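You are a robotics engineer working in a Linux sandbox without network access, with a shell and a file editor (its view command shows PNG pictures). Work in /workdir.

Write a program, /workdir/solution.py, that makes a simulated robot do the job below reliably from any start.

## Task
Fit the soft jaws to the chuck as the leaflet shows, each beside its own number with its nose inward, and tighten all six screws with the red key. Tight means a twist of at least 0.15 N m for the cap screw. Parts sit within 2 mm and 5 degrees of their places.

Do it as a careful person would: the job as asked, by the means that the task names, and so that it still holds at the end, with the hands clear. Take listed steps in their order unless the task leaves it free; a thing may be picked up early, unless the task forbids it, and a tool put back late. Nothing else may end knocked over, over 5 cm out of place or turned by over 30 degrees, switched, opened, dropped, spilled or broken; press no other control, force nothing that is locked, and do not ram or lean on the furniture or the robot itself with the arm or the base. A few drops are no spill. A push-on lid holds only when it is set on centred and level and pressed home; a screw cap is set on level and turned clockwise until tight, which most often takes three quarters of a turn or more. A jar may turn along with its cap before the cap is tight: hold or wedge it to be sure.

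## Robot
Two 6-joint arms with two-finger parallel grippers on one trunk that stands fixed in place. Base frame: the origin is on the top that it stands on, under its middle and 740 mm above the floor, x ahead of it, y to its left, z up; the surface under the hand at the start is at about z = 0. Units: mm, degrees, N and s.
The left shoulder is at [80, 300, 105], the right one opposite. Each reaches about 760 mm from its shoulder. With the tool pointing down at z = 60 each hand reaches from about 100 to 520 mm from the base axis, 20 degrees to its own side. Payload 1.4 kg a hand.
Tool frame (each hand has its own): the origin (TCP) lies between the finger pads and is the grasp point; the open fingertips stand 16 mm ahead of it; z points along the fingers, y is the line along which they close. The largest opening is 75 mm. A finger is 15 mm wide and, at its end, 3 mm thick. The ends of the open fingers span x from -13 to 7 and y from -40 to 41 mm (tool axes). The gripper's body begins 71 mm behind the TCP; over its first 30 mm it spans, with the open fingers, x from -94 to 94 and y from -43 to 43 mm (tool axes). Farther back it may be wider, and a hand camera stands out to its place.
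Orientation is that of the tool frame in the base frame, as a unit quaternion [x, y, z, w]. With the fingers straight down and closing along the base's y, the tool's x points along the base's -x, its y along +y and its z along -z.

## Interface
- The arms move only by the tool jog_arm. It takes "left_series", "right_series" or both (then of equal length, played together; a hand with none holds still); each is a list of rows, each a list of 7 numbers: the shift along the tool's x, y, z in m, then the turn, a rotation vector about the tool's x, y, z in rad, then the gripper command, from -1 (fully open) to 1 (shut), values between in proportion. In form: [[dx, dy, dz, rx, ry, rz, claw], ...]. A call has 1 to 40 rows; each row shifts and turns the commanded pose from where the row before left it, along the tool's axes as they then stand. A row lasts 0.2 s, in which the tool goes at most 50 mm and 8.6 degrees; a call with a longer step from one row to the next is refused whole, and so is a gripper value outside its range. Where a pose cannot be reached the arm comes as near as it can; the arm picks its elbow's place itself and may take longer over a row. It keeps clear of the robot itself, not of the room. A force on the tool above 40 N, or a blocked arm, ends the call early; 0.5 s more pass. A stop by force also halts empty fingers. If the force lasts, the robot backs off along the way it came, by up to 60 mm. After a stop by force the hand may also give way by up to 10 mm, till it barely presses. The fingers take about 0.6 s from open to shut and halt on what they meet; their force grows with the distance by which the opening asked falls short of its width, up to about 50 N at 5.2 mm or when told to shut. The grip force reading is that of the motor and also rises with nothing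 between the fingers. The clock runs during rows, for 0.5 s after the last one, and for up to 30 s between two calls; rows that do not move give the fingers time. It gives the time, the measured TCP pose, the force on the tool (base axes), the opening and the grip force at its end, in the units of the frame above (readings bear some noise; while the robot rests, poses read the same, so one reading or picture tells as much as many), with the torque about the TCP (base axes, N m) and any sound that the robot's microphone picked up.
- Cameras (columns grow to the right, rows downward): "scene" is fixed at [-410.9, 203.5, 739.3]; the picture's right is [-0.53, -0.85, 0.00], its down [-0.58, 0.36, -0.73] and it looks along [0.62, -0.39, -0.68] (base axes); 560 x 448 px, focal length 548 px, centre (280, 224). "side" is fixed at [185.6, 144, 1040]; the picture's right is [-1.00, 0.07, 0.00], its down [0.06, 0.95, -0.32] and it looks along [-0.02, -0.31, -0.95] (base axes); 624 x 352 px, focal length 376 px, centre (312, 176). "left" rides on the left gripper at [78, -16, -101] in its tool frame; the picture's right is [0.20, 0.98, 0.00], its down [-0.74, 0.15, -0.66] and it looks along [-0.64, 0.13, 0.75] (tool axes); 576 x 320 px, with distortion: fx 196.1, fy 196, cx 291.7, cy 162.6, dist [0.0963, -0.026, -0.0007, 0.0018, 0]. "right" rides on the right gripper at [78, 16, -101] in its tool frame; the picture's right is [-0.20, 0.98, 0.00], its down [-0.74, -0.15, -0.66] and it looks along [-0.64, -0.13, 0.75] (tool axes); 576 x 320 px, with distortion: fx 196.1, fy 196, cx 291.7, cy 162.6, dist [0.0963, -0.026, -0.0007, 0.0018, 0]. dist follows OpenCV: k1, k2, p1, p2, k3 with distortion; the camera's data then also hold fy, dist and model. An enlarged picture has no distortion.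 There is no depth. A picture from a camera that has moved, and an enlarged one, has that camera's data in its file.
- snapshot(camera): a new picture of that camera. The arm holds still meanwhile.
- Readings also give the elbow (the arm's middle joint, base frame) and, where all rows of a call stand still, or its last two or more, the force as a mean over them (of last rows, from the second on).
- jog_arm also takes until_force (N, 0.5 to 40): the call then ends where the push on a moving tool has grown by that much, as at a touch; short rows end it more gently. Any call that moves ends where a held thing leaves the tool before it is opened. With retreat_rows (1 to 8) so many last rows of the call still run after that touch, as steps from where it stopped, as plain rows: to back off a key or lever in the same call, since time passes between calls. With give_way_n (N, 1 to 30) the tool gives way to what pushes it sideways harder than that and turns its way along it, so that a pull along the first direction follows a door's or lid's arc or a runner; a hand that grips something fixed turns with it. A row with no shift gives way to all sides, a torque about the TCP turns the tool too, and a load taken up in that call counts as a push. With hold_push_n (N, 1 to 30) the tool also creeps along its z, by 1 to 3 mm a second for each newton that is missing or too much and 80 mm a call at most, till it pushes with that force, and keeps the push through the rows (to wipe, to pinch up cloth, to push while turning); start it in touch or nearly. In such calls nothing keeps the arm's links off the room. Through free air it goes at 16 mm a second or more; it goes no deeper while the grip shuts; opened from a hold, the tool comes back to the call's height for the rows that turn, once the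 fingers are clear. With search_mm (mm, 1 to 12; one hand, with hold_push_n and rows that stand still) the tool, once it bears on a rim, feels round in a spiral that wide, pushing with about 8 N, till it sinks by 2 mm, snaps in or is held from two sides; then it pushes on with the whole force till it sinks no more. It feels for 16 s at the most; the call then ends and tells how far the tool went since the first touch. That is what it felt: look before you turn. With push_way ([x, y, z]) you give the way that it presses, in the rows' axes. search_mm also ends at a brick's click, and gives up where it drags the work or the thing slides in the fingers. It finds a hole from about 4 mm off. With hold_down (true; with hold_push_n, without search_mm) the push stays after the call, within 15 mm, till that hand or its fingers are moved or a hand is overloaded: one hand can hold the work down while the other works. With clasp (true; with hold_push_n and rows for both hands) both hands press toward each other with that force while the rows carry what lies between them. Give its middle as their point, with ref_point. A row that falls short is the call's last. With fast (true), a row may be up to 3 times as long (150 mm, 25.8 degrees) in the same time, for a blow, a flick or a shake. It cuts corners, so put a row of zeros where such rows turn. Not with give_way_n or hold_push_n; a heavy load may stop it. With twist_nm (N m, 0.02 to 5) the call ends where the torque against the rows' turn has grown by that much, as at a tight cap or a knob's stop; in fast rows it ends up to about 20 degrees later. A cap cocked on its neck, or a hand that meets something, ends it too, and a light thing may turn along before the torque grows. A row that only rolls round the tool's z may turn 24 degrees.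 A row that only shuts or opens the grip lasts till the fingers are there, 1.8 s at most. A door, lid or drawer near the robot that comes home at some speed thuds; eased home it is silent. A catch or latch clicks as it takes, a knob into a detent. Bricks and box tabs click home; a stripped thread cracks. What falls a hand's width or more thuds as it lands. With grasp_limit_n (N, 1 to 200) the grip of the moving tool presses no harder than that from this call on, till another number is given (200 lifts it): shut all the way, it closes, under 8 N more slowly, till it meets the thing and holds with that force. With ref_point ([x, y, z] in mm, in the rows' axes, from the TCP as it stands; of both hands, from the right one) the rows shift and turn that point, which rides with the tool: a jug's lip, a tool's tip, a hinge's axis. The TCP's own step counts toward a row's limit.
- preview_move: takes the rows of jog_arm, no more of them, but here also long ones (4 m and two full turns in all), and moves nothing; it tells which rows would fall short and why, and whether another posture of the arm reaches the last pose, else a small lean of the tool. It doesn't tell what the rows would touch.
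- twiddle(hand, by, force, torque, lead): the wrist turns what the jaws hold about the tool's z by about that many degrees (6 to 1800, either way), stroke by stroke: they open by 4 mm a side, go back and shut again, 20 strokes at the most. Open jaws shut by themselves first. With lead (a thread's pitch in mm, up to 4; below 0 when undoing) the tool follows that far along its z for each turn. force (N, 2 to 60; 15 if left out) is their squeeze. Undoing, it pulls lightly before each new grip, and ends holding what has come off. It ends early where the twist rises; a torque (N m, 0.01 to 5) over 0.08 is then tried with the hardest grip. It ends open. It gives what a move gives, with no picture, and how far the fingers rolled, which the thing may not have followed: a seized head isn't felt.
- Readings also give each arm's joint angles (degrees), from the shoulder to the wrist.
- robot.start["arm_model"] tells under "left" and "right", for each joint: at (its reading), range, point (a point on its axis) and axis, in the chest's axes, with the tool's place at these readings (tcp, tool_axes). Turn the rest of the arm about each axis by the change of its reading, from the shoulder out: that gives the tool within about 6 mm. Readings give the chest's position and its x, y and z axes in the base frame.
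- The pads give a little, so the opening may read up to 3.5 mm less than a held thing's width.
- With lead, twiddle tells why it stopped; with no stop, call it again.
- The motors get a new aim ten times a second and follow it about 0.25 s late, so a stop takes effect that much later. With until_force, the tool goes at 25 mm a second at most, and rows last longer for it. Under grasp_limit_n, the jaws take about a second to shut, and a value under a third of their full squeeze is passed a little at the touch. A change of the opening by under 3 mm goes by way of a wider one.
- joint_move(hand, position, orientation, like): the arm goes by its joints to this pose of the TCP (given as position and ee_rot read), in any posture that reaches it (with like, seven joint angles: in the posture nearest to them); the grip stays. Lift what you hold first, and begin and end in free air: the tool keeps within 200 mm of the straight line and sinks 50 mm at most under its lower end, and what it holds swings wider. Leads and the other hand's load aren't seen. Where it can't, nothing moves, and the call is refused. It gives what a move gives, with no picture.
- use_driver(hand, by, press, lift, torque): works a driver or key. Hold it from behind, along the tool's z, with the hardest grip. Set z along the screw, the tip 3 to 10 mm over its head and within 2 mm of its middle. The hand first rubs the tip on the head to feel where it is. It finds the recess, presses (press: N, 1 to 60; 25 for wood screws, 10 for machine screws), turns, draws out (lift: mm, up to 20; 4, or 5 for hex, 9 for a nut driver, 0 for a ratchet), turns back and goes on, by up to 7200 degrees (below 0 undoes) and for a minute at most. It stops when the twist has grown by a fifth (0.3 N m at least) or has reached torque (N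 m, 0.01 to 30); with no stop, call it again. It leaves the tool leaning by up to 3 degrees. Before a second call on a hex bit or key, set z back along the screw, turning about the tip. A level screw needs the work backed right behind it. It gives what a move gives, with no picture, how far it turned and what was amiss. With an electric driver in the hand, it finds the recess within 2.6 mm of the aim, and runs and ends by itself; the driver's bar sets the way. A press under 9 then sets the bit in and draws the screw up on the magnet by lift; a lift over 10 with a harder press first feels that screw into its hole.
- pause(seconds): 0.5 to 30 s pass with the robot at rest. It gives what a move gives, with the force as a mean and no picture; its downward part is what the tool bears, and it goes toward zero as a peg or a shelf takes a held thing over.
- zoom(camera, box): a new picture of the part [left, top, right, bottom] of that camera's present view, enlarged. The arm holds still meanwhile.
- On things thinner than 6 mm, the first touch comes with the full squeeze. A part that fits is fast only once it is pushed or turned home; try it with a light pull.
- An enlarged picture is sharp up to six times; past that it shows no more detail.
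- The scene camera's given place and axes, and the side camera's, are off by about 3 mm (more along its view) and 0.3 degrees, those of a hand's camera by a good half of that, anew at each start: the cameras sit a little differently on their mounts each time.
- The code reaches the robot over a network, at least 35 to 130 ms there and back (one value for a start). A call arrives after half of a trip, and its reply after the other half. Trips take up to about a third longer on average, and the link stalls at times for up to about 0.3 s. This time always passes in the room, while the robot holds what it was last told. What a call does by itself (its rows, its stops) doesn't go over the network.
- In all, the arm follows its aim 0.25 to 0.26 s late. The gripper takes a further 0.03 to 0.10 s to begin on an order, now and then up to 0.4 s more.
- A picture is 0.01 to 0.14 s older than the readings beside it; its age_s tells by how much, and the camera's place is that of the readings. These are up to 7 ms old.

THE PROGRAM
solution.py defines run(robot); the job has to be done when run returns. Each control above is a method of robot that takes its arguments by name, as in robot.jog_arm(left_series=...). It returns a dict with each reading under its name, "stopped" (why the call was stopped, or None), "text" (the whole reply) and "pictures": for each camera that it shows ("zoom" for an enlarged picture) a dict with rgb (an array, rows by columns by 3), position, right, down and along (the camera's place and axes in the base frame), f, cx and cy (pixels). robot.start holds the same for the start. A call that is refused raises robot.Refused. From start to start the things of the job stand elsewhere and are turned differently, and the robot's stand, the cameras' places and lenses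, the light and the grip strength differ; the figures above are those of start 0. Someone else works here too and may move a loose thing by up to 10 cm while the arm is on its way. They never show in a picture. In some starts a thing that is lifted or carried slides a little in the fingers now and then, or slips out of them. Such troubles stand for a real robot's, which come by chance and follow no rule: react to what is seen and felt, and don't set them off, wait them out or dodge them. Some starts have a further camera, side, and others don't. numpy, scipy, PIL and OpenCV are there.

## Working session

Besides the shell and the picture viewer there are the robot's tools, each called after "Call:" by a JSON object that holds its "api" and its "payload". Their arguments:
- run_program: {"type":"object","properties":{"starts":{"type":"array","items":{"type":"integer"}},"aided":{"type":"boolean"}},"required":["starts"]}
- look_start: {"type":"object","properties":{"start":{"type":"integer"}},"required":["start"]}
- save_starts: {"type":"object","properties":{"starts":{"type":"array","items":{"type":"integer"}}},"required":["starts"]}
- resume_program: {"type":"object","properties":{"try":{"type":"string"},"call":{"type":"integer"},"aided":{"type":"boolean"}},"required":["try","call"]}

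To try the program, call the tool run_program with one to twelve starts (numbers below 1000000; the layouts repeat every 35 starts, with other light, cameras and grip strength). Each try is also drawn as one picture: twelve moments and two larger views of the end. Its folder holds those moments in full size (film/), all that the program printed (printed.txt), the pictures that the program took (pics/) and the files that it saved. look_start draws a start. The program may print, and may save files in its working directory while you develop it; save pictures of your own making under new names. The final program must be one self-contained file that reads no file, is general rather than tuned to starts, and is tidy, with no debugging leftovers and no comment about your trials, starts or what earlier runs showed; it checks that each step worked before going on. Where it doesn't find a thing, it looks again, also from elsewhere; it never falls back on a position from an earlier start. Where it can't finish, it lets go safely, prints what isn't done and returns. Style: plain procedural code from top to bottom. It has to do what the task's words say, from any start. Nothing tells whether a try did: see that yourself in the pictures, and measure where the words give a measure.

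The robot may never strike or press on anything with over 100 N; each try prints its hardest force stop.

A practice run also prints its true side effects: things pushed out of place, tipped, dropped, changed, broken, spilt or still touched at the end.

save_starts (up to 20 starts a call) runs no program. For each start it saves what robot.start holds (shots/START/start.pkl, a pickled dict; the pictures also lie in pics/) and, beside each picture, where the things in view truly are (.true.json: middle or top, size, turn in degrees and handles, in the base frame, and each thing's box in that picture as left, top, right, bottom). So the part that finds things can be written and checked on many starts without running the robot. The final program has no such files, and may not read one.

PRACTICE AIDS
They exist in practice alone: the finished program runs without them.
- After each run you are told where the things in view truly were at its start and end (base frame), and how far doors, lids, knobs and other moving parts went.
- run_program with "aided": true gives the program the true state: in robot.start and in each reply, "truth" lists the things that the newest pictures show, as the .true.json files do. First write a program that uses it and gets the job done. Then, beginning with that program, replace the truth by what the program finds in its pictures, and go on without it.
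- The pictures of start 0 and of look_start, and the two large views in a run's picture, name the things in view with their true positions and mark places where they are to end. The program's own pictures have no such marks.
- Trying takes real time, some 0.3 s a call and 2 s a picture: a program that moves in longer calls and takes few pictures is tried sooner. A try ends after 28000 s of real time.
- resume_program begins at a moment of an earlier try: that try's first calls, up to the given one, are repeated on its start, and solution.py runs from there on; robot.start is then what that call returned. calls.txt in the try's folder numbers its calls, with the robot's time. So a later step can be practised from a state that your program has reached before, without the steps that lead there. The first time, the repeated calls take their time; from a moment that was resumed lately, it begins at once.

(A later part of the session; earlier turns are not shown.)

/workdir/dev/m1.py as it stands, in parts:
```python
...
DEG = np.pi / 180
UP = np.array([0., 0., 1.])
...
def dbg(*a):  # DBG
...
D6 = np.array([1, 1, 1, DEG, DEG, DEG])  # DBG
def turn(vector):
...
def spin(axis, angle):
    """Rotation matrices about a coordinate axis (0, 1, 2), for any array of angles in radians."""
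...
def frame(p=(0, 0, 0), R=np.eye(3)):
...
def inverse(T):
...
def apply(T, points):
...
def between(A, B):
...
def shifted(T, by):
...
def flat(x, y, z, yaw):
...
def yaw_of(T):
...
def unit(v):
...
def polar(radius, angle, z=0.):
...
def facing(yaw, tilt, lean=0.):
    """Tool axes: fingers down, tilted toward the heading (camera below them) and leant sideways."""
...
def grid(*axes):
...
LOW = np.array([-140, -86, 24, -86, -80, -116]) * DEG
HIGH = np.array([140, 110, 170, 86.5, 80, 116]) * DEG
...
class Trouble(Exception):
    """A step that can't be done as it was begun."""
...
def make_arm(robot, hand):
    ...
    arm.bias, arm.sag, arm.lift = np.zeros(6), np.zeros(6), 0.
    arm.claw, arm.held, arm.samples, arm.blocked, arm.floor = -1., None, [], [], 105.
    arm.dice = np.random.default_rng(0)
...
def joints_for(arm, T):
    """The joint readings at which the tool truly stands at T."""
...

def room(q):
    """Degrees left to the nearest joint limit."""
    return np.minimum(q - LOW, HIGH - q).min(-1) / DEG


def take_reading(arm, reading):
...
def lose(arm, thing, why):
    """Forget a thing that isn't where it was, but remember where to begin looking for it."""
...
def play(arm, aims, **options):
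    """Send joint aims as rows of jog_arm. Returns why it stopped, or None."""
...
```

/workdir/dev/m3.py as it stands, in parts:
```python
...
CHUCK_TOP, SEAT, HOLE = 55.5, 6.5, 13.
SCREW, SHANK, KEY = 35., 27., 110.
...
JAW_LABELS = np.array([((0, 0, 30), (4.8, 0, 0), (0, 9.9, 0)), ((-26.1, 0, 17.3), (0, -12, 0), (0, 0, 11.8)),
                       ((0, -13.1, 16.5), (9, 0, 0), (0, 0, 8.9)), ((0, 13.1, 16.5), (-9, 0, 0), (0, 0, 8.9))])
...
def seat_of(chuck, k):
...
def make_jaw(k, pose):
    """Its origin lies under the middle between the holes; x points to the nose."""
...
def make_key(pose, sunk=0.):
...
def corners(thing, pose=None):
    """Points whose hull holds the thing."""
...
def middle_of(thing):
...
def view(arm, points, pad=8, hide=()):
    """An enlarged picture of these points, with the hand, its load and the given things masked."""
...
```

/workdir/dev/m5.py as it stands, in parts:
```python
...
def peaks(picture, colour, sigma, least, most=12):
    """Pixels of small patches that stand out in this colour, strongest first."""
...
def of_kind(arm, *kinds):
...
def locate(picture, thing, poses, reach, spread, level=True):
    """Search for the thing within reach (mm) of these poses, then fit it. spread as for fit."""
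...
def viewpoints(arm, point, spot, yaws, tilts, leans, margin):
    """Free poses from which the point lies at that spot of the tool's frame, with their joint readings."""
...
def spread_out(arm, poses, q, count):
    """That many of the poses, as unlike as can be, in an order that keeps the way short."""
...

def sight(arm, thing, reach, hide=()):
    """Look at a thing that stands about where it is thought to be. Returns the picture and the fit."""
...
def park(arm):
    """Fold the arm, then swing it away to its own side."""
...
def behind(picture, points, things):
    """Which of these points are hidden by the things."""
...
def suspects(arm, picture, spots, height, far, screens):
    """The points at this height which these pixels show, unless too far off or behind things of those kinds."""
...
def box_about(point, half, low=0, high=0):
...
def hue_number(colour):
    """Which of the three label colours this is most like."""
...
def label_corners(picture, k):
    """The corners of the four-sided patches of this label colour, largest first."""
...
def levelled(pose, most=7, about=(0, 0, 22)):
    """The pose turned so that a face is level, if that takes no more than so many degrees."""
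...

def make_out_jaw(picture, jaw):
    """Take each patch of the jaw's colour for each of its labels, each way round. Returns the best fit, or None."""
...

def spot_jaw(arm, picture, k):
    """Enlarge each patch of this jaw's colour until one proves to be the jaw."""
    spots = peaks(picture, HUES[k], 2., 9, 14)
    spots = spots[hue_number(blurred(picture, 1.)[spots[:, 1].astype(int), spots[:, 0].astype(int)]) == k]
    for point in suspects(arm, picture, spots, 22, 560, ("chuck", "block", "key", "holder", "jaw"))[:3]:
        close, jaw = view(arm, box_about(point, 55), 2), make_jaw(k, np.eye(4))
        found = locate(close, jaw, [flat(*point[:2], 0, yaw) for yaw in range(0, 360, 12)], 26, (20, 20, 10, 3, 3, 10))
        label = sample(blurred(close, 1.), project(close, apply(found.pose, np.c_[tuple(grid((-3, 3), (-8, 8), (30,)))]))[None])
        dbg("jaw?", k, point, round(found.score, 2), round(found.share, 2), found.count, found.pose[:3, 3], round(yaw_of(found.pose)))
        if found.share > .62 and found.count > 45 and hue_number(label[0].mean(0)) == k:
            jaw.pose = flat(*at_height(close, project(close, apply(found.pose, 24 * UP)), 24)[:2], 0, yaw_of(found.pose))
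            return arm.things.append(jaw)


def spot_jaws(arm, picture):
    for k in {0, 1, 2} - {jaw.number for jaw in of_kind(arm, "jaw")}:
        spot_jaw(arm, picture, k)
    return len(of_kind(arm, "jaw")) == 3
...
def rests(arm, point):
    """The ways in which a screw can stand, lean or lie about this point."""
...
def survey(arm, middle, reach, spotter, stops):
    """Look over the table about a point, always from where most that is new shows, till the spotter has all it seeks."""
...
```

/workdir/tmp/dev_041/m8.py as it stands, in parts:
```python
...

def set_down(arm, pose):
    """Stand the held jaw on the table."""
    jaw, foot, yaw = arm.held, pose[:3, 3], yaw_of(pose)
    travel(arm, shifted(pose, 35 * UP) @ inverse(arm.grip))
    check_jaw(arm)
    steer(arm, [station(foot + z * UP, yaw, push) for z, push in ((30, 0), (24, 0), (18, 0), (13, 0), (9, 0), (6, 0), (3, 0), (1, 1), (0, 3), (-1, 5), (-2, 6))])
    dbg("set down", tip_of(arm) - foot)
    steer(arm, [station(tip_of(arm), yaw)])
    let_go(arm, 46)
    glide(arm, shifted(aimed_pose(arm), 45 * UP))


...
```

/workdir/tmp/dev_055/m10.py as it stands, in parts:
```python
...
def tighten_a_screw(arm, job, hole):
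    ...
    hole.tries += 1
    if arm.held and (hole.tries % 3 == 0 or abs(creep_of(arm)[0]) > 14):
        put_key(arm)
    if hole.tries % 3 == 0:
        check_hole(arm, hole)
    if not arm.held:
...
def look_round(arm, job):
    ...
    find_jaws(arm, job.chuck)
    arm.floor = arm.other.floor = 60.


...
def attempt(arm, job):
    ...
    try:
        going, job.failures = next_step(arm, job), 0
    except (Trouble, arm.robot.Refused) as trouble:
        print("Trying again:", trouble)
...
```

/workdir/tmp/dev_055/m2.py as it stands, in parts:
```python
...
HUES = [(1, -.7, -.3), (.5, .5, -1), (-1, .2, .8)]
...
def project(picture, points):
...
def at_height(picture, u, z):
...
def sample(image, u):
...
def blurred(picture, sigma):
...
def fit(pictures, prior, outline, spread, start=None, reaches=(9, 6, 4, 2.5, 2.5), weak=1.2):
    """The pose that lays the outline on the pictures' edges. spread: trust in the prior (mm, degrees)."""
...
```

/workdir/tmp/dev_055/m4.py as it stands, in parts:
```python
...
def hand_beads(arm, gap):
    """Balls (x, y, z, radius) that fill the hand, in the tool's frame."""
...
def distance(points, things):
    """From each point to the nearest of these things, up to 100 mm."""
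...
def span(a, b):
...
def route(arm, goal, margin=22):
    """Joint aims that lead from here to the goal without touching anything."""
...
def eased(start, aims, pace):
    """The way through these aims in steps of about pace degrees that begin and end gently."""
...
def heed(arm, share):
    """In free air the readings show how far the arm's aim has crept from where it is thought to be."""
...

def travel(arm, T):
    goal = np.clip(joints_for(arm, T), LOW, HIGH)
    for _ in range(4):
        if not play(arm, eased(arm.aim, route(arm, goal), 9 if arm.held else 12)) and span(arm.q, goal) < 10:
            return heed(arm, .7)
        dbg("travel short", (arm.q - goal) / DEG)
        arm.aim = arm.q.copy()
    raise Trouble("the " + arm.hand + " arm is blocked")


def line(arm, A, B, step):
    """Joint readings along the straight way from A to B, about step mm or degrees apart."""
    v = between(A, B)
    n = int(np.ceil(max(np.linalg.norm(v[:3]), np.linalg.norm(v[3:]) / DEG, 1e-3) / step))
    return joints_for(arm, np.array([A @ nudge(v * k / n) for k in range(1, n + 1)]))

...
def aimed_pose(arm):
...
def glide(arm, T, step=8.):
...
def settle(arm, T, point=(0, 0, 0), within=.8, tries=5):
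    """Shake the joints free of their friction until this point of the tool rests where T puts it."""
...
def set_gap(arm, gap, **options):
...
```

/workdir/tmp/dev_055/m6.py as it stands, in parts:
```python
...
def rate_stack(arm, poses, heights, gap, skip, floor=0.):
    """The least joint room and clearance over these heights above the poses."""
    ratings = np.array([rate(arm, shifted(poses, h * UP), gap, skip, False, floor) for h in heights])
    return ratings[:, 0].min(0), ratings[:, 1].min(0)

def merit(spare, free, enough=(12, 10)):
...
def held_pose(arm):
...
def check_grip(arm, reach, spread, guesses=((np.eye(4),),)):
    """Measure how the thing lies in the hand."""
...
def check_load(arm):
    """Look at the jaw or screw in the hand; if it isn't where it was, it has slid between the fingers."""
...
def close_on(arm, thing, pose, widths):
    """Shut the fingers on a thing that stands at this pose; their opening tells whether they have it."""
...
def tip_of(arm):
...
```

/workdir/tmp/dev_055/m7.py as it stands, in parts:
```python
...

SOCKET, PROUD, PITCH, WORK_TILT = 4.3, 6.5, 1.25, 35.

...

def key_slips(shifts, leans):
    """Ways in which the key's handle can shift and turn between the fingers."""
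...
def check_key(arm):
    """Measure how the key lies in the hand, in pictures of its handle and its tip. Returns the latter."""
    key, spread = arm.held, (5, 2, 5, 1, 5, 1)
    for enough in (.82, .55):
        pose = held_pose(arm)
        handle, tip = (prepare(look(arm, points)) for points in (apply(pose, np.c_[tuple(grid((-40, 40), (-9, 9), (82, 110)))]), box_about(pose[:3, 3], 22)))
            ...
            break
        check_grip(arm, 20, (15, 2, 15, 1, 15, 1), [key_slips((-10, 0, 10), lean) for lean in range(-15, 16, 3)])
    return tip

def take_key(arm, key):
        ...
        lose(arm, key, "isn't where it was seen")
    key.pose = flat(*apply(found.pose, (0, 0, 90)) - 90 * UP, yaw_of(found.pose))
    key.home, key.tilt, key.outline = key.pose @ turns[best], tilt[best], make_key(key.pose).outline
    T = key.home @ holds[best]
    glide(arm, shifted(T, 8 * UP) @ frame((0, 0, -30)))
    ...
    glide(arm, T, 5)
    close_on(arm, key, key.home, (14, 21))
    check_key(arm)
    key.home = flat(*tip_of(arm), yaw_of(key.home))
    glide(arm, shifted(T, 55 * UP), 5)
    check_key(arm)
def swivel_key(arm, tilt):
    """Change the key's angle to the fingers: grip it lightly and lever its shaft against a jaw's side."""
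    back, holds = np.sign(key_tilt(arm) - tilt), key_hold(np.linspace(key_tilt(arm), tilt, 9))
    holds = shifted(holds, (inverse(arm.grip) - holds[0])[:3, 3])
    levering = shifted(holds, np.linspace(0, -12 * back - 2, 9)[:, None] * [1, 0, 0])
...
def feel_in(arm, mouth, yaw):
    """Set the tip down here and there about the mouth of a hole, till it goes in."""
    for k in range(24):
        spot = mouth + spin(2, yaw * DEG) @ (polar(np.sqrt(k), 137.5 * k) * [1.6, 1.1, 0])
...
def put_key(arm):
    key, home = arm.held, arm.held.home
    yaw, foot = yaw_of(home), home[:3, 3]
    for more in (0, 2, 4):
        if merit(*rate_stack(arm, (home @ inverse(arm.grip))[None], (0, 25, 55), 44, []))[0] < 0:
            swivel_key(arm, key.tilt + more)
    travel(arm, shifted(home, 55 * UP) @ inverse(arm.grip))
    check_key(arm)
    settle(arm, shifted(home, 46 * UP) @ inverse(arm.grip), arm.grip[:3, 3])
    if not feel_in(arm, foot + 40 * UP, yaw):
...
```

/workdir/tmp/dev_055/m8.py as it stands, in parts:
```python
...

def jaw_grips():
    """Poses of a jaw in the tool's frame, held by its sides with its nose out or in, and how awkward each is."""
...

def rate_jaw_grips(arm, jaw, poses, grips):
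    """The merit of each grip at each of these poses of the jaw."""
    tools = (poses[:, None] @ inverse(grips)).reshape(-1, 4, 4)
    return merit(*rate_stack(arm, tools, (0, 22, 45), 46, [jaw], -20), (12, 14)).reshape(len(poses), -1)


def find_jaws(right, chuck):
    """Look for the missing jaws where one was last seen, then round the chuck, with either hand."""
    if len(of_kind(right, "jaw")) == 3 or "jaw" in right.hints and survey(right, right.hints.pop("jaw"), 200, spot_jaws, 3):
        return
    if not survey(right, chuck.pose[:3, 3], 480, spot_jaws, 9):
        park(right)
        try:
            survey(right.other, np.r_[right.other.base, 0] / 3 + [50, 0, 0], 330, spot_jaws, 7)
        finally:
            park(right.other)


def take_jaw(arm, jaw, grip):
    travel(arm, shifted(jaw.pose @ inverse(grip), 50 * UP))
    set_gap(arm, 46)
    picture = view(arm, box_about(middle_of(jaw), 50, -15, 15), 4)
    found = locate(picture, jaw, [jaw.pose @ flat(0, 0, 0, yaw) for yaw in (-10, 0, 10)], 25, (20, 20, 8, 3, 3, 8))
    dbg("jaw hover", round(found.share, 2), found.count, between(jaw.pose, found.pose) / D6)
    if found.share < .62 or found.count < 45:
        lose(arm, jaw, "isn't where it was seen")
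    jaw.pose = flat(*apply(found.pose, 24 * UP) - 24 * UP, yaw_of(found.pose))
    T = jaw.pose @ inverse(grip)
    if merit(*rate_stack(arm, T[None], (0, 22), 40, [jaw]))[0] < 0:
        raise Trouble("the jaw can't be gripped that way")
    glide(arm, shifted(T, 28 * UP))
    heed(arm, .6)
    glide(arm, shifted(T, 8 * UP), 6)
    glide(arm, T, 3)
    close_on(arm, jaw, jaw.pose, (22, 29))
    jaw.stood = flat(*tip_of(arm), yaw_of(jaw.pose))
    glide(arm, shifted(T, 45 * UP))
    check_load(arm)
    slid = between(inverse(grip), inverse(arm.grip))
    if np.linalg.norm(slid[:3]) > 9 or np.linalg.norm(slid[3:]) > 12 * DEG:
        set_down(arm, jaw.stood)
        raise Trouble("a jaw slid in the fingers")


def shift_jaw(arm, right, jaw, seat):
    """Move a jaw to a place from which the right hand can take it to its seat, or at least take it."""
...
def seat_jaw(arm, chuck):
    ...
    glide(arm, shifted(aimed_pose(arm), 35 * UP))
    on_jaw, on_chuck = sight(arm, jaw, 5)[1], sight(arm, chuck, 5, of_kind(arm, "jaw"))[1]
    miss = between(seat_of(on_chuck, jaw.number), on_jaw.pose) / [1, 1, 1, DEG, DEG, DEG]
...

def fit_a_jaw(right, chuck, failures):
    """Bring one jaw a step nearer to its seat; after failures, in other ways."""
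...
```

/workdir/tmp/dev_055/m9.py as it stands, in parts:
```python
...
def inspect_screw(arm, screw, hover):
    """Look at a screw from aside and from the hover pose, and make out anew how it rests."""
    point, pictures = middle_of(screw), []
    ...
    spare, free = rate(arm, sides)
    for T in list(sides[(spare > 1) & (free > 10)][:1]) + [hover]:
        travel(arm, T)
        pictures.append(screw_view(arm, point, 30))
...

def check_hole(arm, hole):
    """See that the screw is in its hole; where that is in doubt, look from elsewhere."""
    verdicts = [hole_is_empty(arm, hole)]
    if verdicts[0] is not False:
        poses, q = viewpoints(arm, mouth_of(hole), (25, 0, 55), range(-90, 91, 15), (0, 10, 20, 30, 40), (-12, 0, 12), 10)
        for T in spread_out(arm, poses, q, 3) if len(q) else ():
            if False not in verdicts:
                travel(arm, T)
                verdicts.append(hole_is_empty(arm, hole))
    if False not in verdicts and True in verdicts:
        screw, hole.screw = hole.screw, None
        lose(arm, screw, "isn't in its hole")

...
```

```bash
cd /workdir/tmp; cat > e15.py <<'E'
from ed import *
# ---- arm
swap('m1','room','''
def room(q):
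    """Degrees left to the nearest joint limit. The wrist of a stretched arm isn't bent down all the way."""
    return np.minimum(np.minimum(q - LOW, HIGH - q).min(-1), 54 * DEG + .6 * q[..., 2] - q[..., 3]) / DEG
''')
sub('m1','arm.floor = -1., None, [], [], 105.','arm.floor, arm.daring = -1., None, [], [], 105., 0')
swap('m4','travel','''
def travel(arm, T):
    """Go to the pose by a free way. An arm that ends short of it is urged on once."""
    goal = np.clip(joints_for(arm, T), LOW, HIGH)
    for _ in range(4):
        if not play(arm, eased(arm.aim, route(arm, goal), 9 if arm.held else 12)):
            if span(arm.q, goal) < 10:
                return heed(arm, .7)
            dbg("travel short", (arm.q - goal) / DEG)
            if not play(arm, eased(arm.aim, [goal + np.clip(goal - arm.q, -8 * DEG, 8 * DEG)], 6)) and span(arm.q, goal) < 8:
                return heed(arm, 1)
            arm.blocked.append(goal)
            break
    raise Trouble("the " + arm.hand + " arm is blocked")
''')
# ---- finding jaws
swap('m5','make_out_jaw','''
def label_poses(picture, jaw):
    """Poses of the jaw that lay one of its labels, any way round, on a patch of its colour."""
    lens, poses = np.array([[picture.f, 0, picture.cx - .5], [0, picture.f, picture.cy - .5], [0, 0, 1]]), []
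    for quad, (middle, u, v), k in product(label_corners(picture, jaw.number), JAW_LABELS, range(4)):
        points = middle + np.roll([u + v, u - v, -u - v, v - u], k, 0)
        _, turns, places, misses = cv2.solvePnPGeneric(points, quad.astype(float), lens, None, flags=cv2.SOLVEPNP_IPPE)
        for T in [picture.pose @ frame(p.ravel(), turn(r)) for r, p, miss in zip(turns, places, misses) if miss < 1.2 + np.ptp(quad, axis=0).max() / 50]:
            poses += [levelled(T, 25, middle)] + [T] * int(corners(jaw, T)[:, 2].max() > 75)
    return [T for T in poses if -25 < corners(jaw, T)[:, 2].min() < 90]


def label_matches(picture, jaw, pose):
    """Whether the label that faces the camera best has this jaw's colour."""
    eye = apply(inverse(pose), picture.pose[:3, 3])
    middle, u, v = max(JAW_LABELS, key=lambda label: unit(np.cross(label[1], label[2])) @ unit(eye - label[0]))
    spots = project(picture, apply(pose, middle + .75 * np.array([u + v, u - v, -u - v, v - u])))
    return (hue_number(sample(blurred(picture, 1.), spots[None])[0]) == jaw.number).sum() > 1


def make_out_jaw(picture, jaw, poses, reach):
    """The best fit of the jaw near these poses, the other way round, or as its labels suggest; None if none is good."""
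    near = locate(picture, jaw, poses, reach, (reach, reach, 10, 3, 3, 10))
    rough = [fit([picture], T, jaw.outline, (15, 15, 15, 8, 8, 8), reaches=(8, 4)) for T in label_poses(picture, jaw)]
    starts = [poses[0], near.pose @ flat(0, 0, 0, 180)] + [levelled(found.pose, 12) for found in sorted(rough, key=lambda found: -found.count)[:4]]
    fits = [near] + [fit([picture], T, jaw.outline, (15, 15, 15, 3, 3, 3), reaches=(6, 4, 2.5, 2.5)) for T in starts]
    found = max(fits, key=lambda found: found.count * found.share)
    dbg("      jaw fits", jaw.number, [(round(f.share, 2), f.count) for f in fits], found.pose[:3, 3], found.pose[2, :3], round(yaw_of(found.pose)))
    if found.share > .62 and found.count > 45 and label_matches(picture, jaw, found.pose):
        return found
''')
swap('m5','spot_jaw','''
def spot_jaw(arm, picture, k):
    """Enlarge each patch of this jaw's colour, but for the chuck's own label, until one proves to be the jaw."""
    spots, label = peaks(picture, HUES[k], 2., 9, 14), apply(of_kind(arm, "chuck")[0].pose, polar(62, 30 + 120 * k))
    spots = spots[hue_number(blurred(picture, 1.)[spots[:, 1].astype(int), spots[:, 0].astype(int)]) == k]
    spots = spots[np.linalg.norm(at_height(picture, spots, CHUCK_TOP) - label, axis=1) > 18]
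    for point in suspects(arm, picture, spots, 22, 560, ("block", "key", "holder", "jaw"))[:3]:
        raised = behind(picture, point[None], of_kind(arm, "chuck"))[0]
        close, jaw = view(arm, box_about(point, 55 + 25 * raised), 2), make_jaw(k, np.eye(4))
        found = make_out_jaw(close, jaw, [flat(*point[:2], 0, yaw) for yaw in range(0, 360, 12)], 26)
        if found:
            jaw.pose = levelled(found.pose)
            middle, low = apply(jaw.pose, 20 * UP), corners(jaw)[:, 2].min()
            jaw.pose = shifted(jaw.pose, at_height(close, project(close, middle), middle[2] - low * (low < 20)) - middle)
            dbg("jaw!", k, jaw.pose[:3, 3], jaw.pose[2, :3])
            return arm.things.append(jaw)
''')
sub('m5','def sight(arm,','''def vantages(arm, point):
    """Stay where the hand is, then take it to up to three other places from which this point shows."""
    yield
    poses, q = viewpoints(arm, point, (25, 0, 55), range(-90, 91, 15), (0, 10, 20, 30, 40), (-12, 0, 12), 10)
    for T in spread_out(arm, poses, q, 3) if len(q) else ():
        travel(arm, T)
        yield


def sight(arm,''')
# ---- holding
sub('m6','''    return ratings[:, 0].min(0), ratings[:, 1].min(0)''','''    return ratings[:, 0].min(0), ratings[:, 1].min(0) + arm.daring''')
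sub('m6','over these heights above the poses."""','over these heights above the poses; after failures, tighter places pass."""')
swap('m6','set_down','''
def set_down(arm, pose):
    """Stand the held thing on the table."""
    travel(arm, shifted(pose, 35 * UP) @ inverse(arm.grip))
    check_load(arm)
    steer(arm, [(shifted(pose, z * UP), push) for z, push in ((30, 0), (24, 0), (18, 0), (13, 0), (9, 0), (6, 0), (3, 0), (1, 1), (0, 3), (-1, 5), (-2, 6))])
    dbg("set down", tip_of(arm) - pose[:3, 3], between(pose, held_pose(arm))[3:] / DEG)
    steer(arm, [(frame(tip_of(arm), pose[:3, :3]), 0)])
    let_go(arm, arm.gap + 20)
    glide(arm, shifted(aimed_pose(arm), 45 * UP))
''')
# ---- key
sub('m7','SOCKET, PROUD, PITCH, WORK_TILT = 4.3, 6.5, 1.25, 35.','PROUD, PITCH = 6.5, 1.25\nWORK_TILT, BLIND_TILT = 35., 62.')
sub('m7','def key_slips(','''def swivelled(arm, tilts):
    """The tool's poses in the held key's frame, were the key to turn between the fingers to these tilts."""
    return shifted(key_hold(tilts), (inverse(arm.grip) - key_hold(key_tilt(arm)))[:3, 3])


def key_slips(''')
sub('m7','''            break
        check_grip(arm, 20''','''        if found.share > enough or key_tilt(arm) > BLIND_TILT:
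            break
        check_grip(arm, 20''')
sub('m7','''its handle and its tip. Returns the latter."""''','''its handle and its tip. Returns the latter.

    Past BLIND_TILT the tip is out of the camera's sight, and only a close fit is believed.
    """''')
sub('m7','''    key.pose = flat(*apply(found.pose, (0, 0, 90)) - 90 * UP, yaw_of(found.pose))
    key.home, key.tilt, key.outline = key.pose @ turns[best], tilt[best], make_key(key.pose).outline
    T = key.home @ holds[best]''','''    key.pose, key.home = (flat(*apply(found.pose, z * UP) - z * UP, yaw_of(found.pose)) @ turns[best] for z in (90, 40))
    key.outline, key.astray = make_key(key.pose).outline, False
    T = key.pose @ holds[best]''')
sub('m7','''    close_on(arm, key, key.home, (14, 21))
    check_key(arm)
    key.home = flat(*tip_of(arm), yaw_of(key.home))
''','''    close_on(arm, key, key.pose, (14, 21))
''')
sub('m7','''key_hold(np.linspace(key_tilt(arm), tilt, 9))
    holds = shifted(holds, (inverse(arm.grip) - holds[0])[:3, 3])''','''swivelled(arm, np.linspace(key_tilt(arm), tilt, 9))''')
sub('m7','''    """Set the tip down here and there about the mouth of a hole, till it goes in."""
''','''    """Feel the level beside the mouth of a hole, then set the tip down here and there about it, till it goes in."""
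    beside = mouth + polar(13, yaw + 90)
    steer(arm, [station(beside + z * UP, yaw, max(0, min(4, 1 - z / 2))) for z in (13, 13, 10, 7, 4, 1, -2, -5, -8, -11, -14, -14)])
    short = mouth[2] - tip_of(arm)[2]
    dbg("   level", spin(2, -yaw * DEG) @ (tip_of(arm) - beside))
    if short > 15:
        return False
    arm.grip = arm.grip @ frame(short * UP)
''')
sub('m7','''    key, home = arm.held, arm.held.home
    yaw, foot = yaw_of(home), home[:3, 3]
    for more in (0, 2, 4):
        if merit(*rate_stack(arm, (home @ inverse(arm.grip))[None], (0, 25, 55), 44, []))[0] < 0:
            swivel_key(arm, key.tilt + more)
''','''    """Swivel the key so far that the arm reaches its holder, and stand it there. After a miss, measure it anew first."""
    key, home = arm.held, arm.held.home
    yaw, foot = yaw_of(home), home[:3, 3]
    if key.astray and key_tilt(arm) > BLIND_TILT:
        swivel_key(arm, WORK_TILT)
    key.astray, tilts = True, np.r_[key_tilt(arm), np.arange(45, 83, 2.5)]
    merits = merit(*rate_stack(arm, home @ swivelled(arm, tilts), (0, 25, 55), 44, []), (16, 8)) - tilts / 60
    if merits[0] < -5 < merits.max():
        swivel_key(arm, tilts[np.argmax(merits)])
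''')
sub('m7','''    settle(arm, shifted(home, 46 * UP)''','''    settle(arm, shifted(home, 53 * UP)''')
sub('m10','abs(creep_of(arm)[0]) > 14','abs(creep_of(arm)[0]) > 19')
sub('m10','''    try:
        going, job.failures''','''    arm.daring = arm.other.daring = min(job.failures, 4)
    try:
        going, job.failures''')
sub('m10','''    arm.floor = arm.other.floor = 60.
''','')
# ---- jaws
swap('m8','jaw_grips','''
UPRIGHT, ON_END = np.eye(4), frame((0, 0, 26.1), spin(1, -90 * DEG))


def jaw_grips(pose):
    """Poses of a jaw in the tool's frame, and how awkward each is. An upright jaw is held by its sides, any other as it lies."""
    if pose[2, 2] > .9:
        yaw, tilt, x = grid((0, 180), (0, 8, -8, 16, -16, 24, -24, 32, -32, 40), (4, -8, 16))
        return inverse(frame(np.c_[x, 0 * x, 24 + 0 * x], facing(yaw, tilt))), np.abs(tilt) / 100 + np.abs(x - 4) / 50
    roll, yaw, tilt, x = grid((0, 90), (0, 180), range(0, 360, 10), (4, 14, 23))
    holds = frame(np.c_[x, 0 * x, 15 + 0 * x], spin(0, roll * DEG) @ facing(yaw, tilt)) @ frame((0, 0, -7))
    _, askew, rise = (pose @ holds)[:, 2, :3].T
    usable = (np.abs(askew) < .6) & (rise < -.45)
    return inverse(holds[usable]), ((1 + rise) / 2 + np.abs(askew) + np.abs(x - 4) / 100)[usable]
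''')
swap('m8','rate_jaw_grips','''
def rate_jaw_grips(arm, jaw, poses, grips):
    """The merit of each grip at each of these poses of the jaw."""
    tools, beads = (poses[:, None] @ inverse(grips)).reshape(-1, 4, 4), hand_beads(arm, 46)
    merits, lowest = np.full(len(tools), -9.), (apply(tools, beads[:, :3])[..., 2] - beads[:, 3]).min(1)
    if (lowest > 1.5).any():
        merits[lowest > 1.5] = merit(*rate_stack(arm, tools[lowest > 1.5], (0, 22, 45), 46, [jaw], -20), (12, 14))
    return merits.reshape(len(poses), -1)
''')
swap('m8','find_jaws','''
def find_jaws(right, chuck):
    """Look for the missing jaws where one was last seen, then round the chuck, with either hand. Till all are found, the hands travel high."""
    found = len(of_kind(right, "jaw")) == 3
    right.floor = right.other.floor = 60. if found else 100.
    found = found or "jaw" in right.hints and survey(right, right.hints.pop("jaw"), 200, spot_jaws, 4)
    if not found and not survey(right, chuck.pose[:3, 3], 480, spot_jaws, 9):
        park(right)
        try:
            survey(right.other, np.r_[right.other.base, 0] / 3 + [50, 0, 0], 330, spot_jaws, 7)
        finally:
            park(right.other)
    if len(of_kind(right, "jaw")) == 3:
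        right.floor = right.other.floor = 60.
''')
swap('m8','take_jaw','''
def take_jaw(arm, jaw, grip):
    planned, side = jaw.pose, (jaw.pose @ inverse(grip))[:3, 1]
    up = unit(UP - side * side[2])
    set_gap(arm, 46)
    travel(arm, shifted(planned @ inverse(grip), 50 * up))
    found = make_out_jaw(view(arm, box_about(middle_of(jaw), 50, -15, 15), 4), jaw, [flat(*planned[:3, 3], yaw) @ frame(R=planned[:3, :3]) for yaw in (0, -10, 10)], 25)
    if not found:
        lose(arm, jaw, "isn't where it was seen")
    dbg("jaw hover", round(found.share, 2), found.count, between(jaw.pose, found.pose) / D6)
    jaw.pose = levelled(found.pose)
    T = jaw.pose @ inverse(grip)
    if np.linalg.norm(between(planned, jaw.pose)[3:]) > 35 * DEG or merit(*rate_stack(arm, T[None], (0, 22), 40, [jaw], -3))[0] < 0:
        raise Trouble("the jaw can't be gripped that way")
    glide(arm, shifted(T, 28 * up))
    heed(arm, .6)
    glide(arm, shifted(T, 8 * up), 6)
    glide(arm, T, 3)
    close_on(arm, jaw, jaw.pose, (22, 32))
    jaw.stood = held_pose(arm)
    glide(arm, shifted(T, 45 * UP))
    check_load(arm)
    slid = between(inverse(grip), inverse(arm.grip))
    if np.linalg.norm(slid[:3]) > 9 or np.linalg.norm(slid[3:]) > 12 * DEG:
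        set_down(arm, jaw.stood)
        raise Trouble("a jaw slid in the fingers")
''')
swap('m8','shift_jaw','''
def plan_shift(arm, right, jaw, seat, grips, here):
    """A place for the jaw from which the right hand can take it on, and which of these grips brings it there.

    A jaw that one move can't turn upright is stood on its end first.
    """
    x, y = grid(range(120, 341, 44), range(-160, 161, 40))
    spots, others = np.c_[x, y, 0 * x], [t for t in arm.things if t is not jaw]
    spots = spots[distance(spots + 15 * UP, others) > 62]
    spots = spots[np.argsort(np.linalg.norm(spots - (jaw.pose[:3, 3] + (200, -20, 0)) / 2, axis=1))][:14]
    for rest in (UPRIGHT, ON_END):
        later, best = jaw_grips(rest)[0], (-5., None, None)
        there = rate_jaw_grips(right, jaw, seat[None], later)[0] if rest is UPRIGHT else 2.
        for spot in spots if (np.abs((rest @ inverse(grips))[:, 2, 1]) < .5).any() else ():
            poses = frame(spot, spin(2, np.arange(0, 360, 20) * DEG)) @ rest
            put = np.minimum(rate_jaw_grips(arm, jaw, poses, grips), here) - 9 * (np.abs((rest @ inverse(grips))[:, 2, 1]) > .5)
            again = rate_jaw_grips(right, jaw, poses, later) if put.max() > -5 else put[:, :1]
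            merits = np.minimum(put.max(1), again.max(1)) + np.maximum(np.minimum(again, there).max(1), 0)
            k = np.argmax(merits)
            if merits[k] > best[0]:
                best = merits[k], poses[k], grips[np.argmax(put[k])]
            if best[0] > 3:
                break
        dbg("shift", arm.hand, best[0], None if best[1] is None else (best[1][:3, 3], best[1][2, :3], yaw_of(best[1])))
        if best[1] is not None:
            return best[1:]
    raise Trouble("there is no place to turn a jaw round")


def shift_jaw(arm, right, jaw, seat):
    """Move or turn a jaw that the right hand can't take straight to its seat."""
    grips, awkward = jaw_grips(jaw.pose)
    here = rate_jaw_grips(arm, jaw, jaw.pose[None], grips)[0] - awkward
    if here.max() < -5:
        raise Trouble("a jaw is out of reach")
    pose, grip = plan_shift(arm, right, jaw, seat, grips[here > -5], here[here > -5])
    take_jaw(arm, jaw, grip)
    set_down(arm, pose)


def check_seat(arm, chuck, jaw):
    """See that the jaw sits on its tongue; where the picture is poor, look from elsewhere."""
    miss = None
    for _ in vantages(arm, middle_of(jaw)):
        on_jaw, on_chuck = make_out_jaw(view(arm, corners(jaw), 9), jaw, [jaw.pose], 5), sight(arm, chuck, 5, of_kind(arm, "jaw"))[1]
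        if on_jaw:
            miss = between(seat_of(on_chuck if on_chuck.share > .55 else chuck, jaw.number), on_jaw.pose) / [2, 1.5, 2, 3 * DEG, 3 * DEG, 3 * DEG]
            dbg("seated", round(on_jaw.share, 2), round(on_chuck.share, 2), miss * [2, 1.5, 2, 3, 3, 3])
            jaw.placed = bool(np.abs(miss).max() < 1)
            jaw.pose = seat_of(chuck, jaw.number) if jaw.placed else on_jaw.pose
            if jaw.placed:
                return
    if miss is None:
        lose(arm, jaw, "isn't seen on its seat")
    raise Trouble("a jaw doesn't sit")
''')
s=open('/workdir/dev/m8.py').read(); a=s.index('    on_jaw, on_chuck = sight(arm, jaw, 5)[1]'); b=s.index('def fit_a_jaw')
open('/workdir/dev/m8.py','w').write(s[:a]+'    check_seat(arm, chuck, jaw)\n\n\n'+s[b:])
swap('m8','fit_a_jaw','''
def plan_jaw(right, jaw, seat, noise):
    """How well the right hand can take this jaw, and how well and by which grip it can bring it straight to its seat."""
    grips, awkward = jaw_grips(jaw.pose)
    here, there = rate_jaw_grips(right, jaw, np.array([jaw.pose, seat]), grips) - awkward - right.dice.uniform(0, noise, len(grips))
    both = np.minimum(here, there if jaw.pose[2, 2] > .9 else -9)
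    dbg("jaw merits", jaw.number, round(here.max(), 2), round(both.max(), 2))
    return Bag(jaw=jaw, seat=seat, pick=here.max(), direct=both.max(), grip=grips[np.argmax(both)])


def fit_a_jaw(right, chuck, failures):
    """Bring one jaw a step nearer to its seat, first any that lies astray on the chuck; after failures, in other ways."""
    if right.held:
        jaw, seat = right.held, seat_of(chuck, right.held.number)
        if failures % 3 == 2 or rate_jaw_grips(right, jaw, seat[None], right.grip[None]).max() < -5:
            return set_down(right, plan_shift(right, right, jaw, seat, right.grip[None], 2.)[0])
        return seat_jaw(right, chuck)
    find_jaws(right, chuck)
    plans = [plan_jaw(right, jaw, seat_of(chuck, jaw.number), .3 * min(failures, 3)) for jaw in of_kind(right, "jaw") if not jaw.placed]
    if not plans:
        raise Trouble("a jaw isn't found")
    plan = max(plans, key=lambda plan: max(plan.direct, plan.pick - 4) + 6 * (plan.jaw.pose[2, 3] > 45))
    if plan.pick < -5 and failures % 2 == 0 and plan.jaw.pose[1, 3] > -100 or failures % 6 == 5:
        fetch_jaw(right.other, plan.jaw, plan.seat)
    elif plan.direct < -5:
        shift_jaw(right, right, plan.jaw, plan.seat)
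    else:
        take_jaw(right, plan.jaw, plan.grip)
        seat_jaw(right, chuck)
''')
# ---- screws
sub('m9','''    """Look at a screw from aside and from the hover pose, and make out anew how it rests."""''','''    """Look at a screw from a side from which most of it shows, and from the hover pose; make out anew how it rests."""''')
sub('m9','''    for T in list(sides[(spare > 1) & (free > 10)][:1]) + [hover]:
''','''    others, q = viewpoints(arm, point, (15, 0, 75), range(-105, 106, 15), (0, 15, 30, 45), (-25, 0, 25), 10)
    sides = np.vstack([sides[(spare > 1) & (free > 10)], others[np.argsort(span(q, joints_for(arm, hover)) + arm.dice.uniform(0, 30, len(q)))]])
    axis = apply(screw.pose, np.linspace(screw.sunk + 5, SCREW - 3, 3)[:, None] * UP)[:, None]
    lines = axis + np.linspace(.04, 1, 40)[:, None] * ((sides @ arm.mount)[:, None, None, :3, 3] - axis)
    shown = (distance(lines, [t for t in arm.things if t is not screw]).min(-1) > 2).sum(-1)
    dbg("   views", shown[:9], shown.max(initial=0))
    for T in list(sides[np.argsort(-shown, kind="stable")[:1]]) + [hover]:
''')
swap('m9','check_hole','''
def check_hole(arm, hole):
    """See that the screw is in its hole; where that is in doubt, look from elsewhere."""
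    verdicts = []
    for _ in vantages(arm, mouth_of(hole)):
        verdicts.append(hole_is_empty(arm, hole))
        if False in verdicts:
            return
    if True in verdicts:
        screw, hole.screw = hole.screw, None
        lose(arm, screw, "isn't in its hole")
''')
E
python e15.py && python build.py clean /tmp/c.py && python -m pyflakes /tmp/c.py 2>&1 | head; grep -n "def fetch_jaw" -A20 ../dev/m8.py; cat fake.py | head -60
```

```text
/tmp/c.py 2228 lines
python3.13: No module named pyflakes
184:def fetch_jaw(left, jaw, seat):
185-    """The left hand brings over a jaw that the right one can't take."""
186-    park(left.other)
187-    if len(left.samples) < 3:
188-        survey(left, jaw.pose[:3, 3], 90, lambda *_: True, 1)
189-        picture, found = sight(left, jaw, 45)
190-        dbg("left sight", found.share, found.count, between(jaw.pose, found.pose) / D6)
191-        if found.share > .55:
192-            note_sighting(left, picture, found)
193-            calibrate(left, jaw, 0)
194-        calibrate_on(left, jaw, 0, (20, 0, 95), 6)
195-    try:
196-        shift_jaw(left, left.other, jaw, seat)
197-    finally:
198-        if left.held:
199-            set_down(left, jaw.stood)
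200-        park(left)
import sys,pickle; sys.path.insert(0,'/workdir/dev')
from dbg import *
from m5 import *
def arms(s=0):
    r=Bag(start=pickle.load(open(f'/workdir/shots/{s}/start.pkl','rb')))
    A=make_arm(r,'right'); L=make_arm(r,'left'); A.other,L.other=L,A; A.things=L.things=[make_mast()]
    L.q=joints_for(L,frame(np.r_[L.base,0]+polar(170,60,185),facing(60,10)))
    return A,L
```

```bash
cd /workdir; ls; ls tmp | head -100; wc -l dev/*.py
```

```text
dev
pics
runs
shots
solution.py
start0
tmp
a.jpg
b.jpg
build.py
c1.py
c2.py
cal.py
cal2.py
cal3.py
cal5.pkl
cal5b.pkl
ck.py
clean.py
dev_029
dev_034
dev_035
dev_041
dev_042
dev_050
dev_055
e1.py
e10.py
e11.py
e12.py
e13.py
e14.py
e15.py
e2.py
e3.py
e4.py
e5.py
e6.py
e7.py
e8.py
e9.py
ed.py
f1.py
f2.py
f3.py
f4.py
f5.py
fake.py
fr.py
g1.py
g2.py
g3.py
g4.py
grip.py
jawpics.pkl
jawres.pkl
jm.py
k1.py
k10.py
k11.py
k12.py
k2.py
k3.py
k4.py
k5.py
k6.py
k7.py
k8.py
k9.py
kh.py
lg.py
mast.py
mont.py
mount.py
p1.py
p2.pkl
p2.py
p3.py
p4.py
p5.py
pr.py
pr2.py
pr3.py
rect.py
sb.pkl
scene_0.jpg
scene_1.jpg
scene_2.jpg
scene_3.jpg
sheet.py
side_0.jpg
side_1.jpg
side_2.jpg
side_3.jpg
sm.py
t1.py
t2.py
t3.py
t4.py
tab.py
tb.py
tl.py
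tl2.py
tl3.py
tr.py
tri.py
v.py
    25 dev/ba.py
    58 dev/base.py
    37 dev/dbg.py
    38 dev/kin.py
   280 dev/m1.py
   103 dev/m10.py
   246 dev/m2.py
   177 dev/m3.py
   235 dev/m4.py
   435 dev/m5.py
   109 dev/m6.py
   276 dev/m7.py
   200 dev/m8.py
   213 dev/m9.py
    59 dev/rec.py
   101 dev/vis.py
    82 dev/x1.py
  2674 total
```

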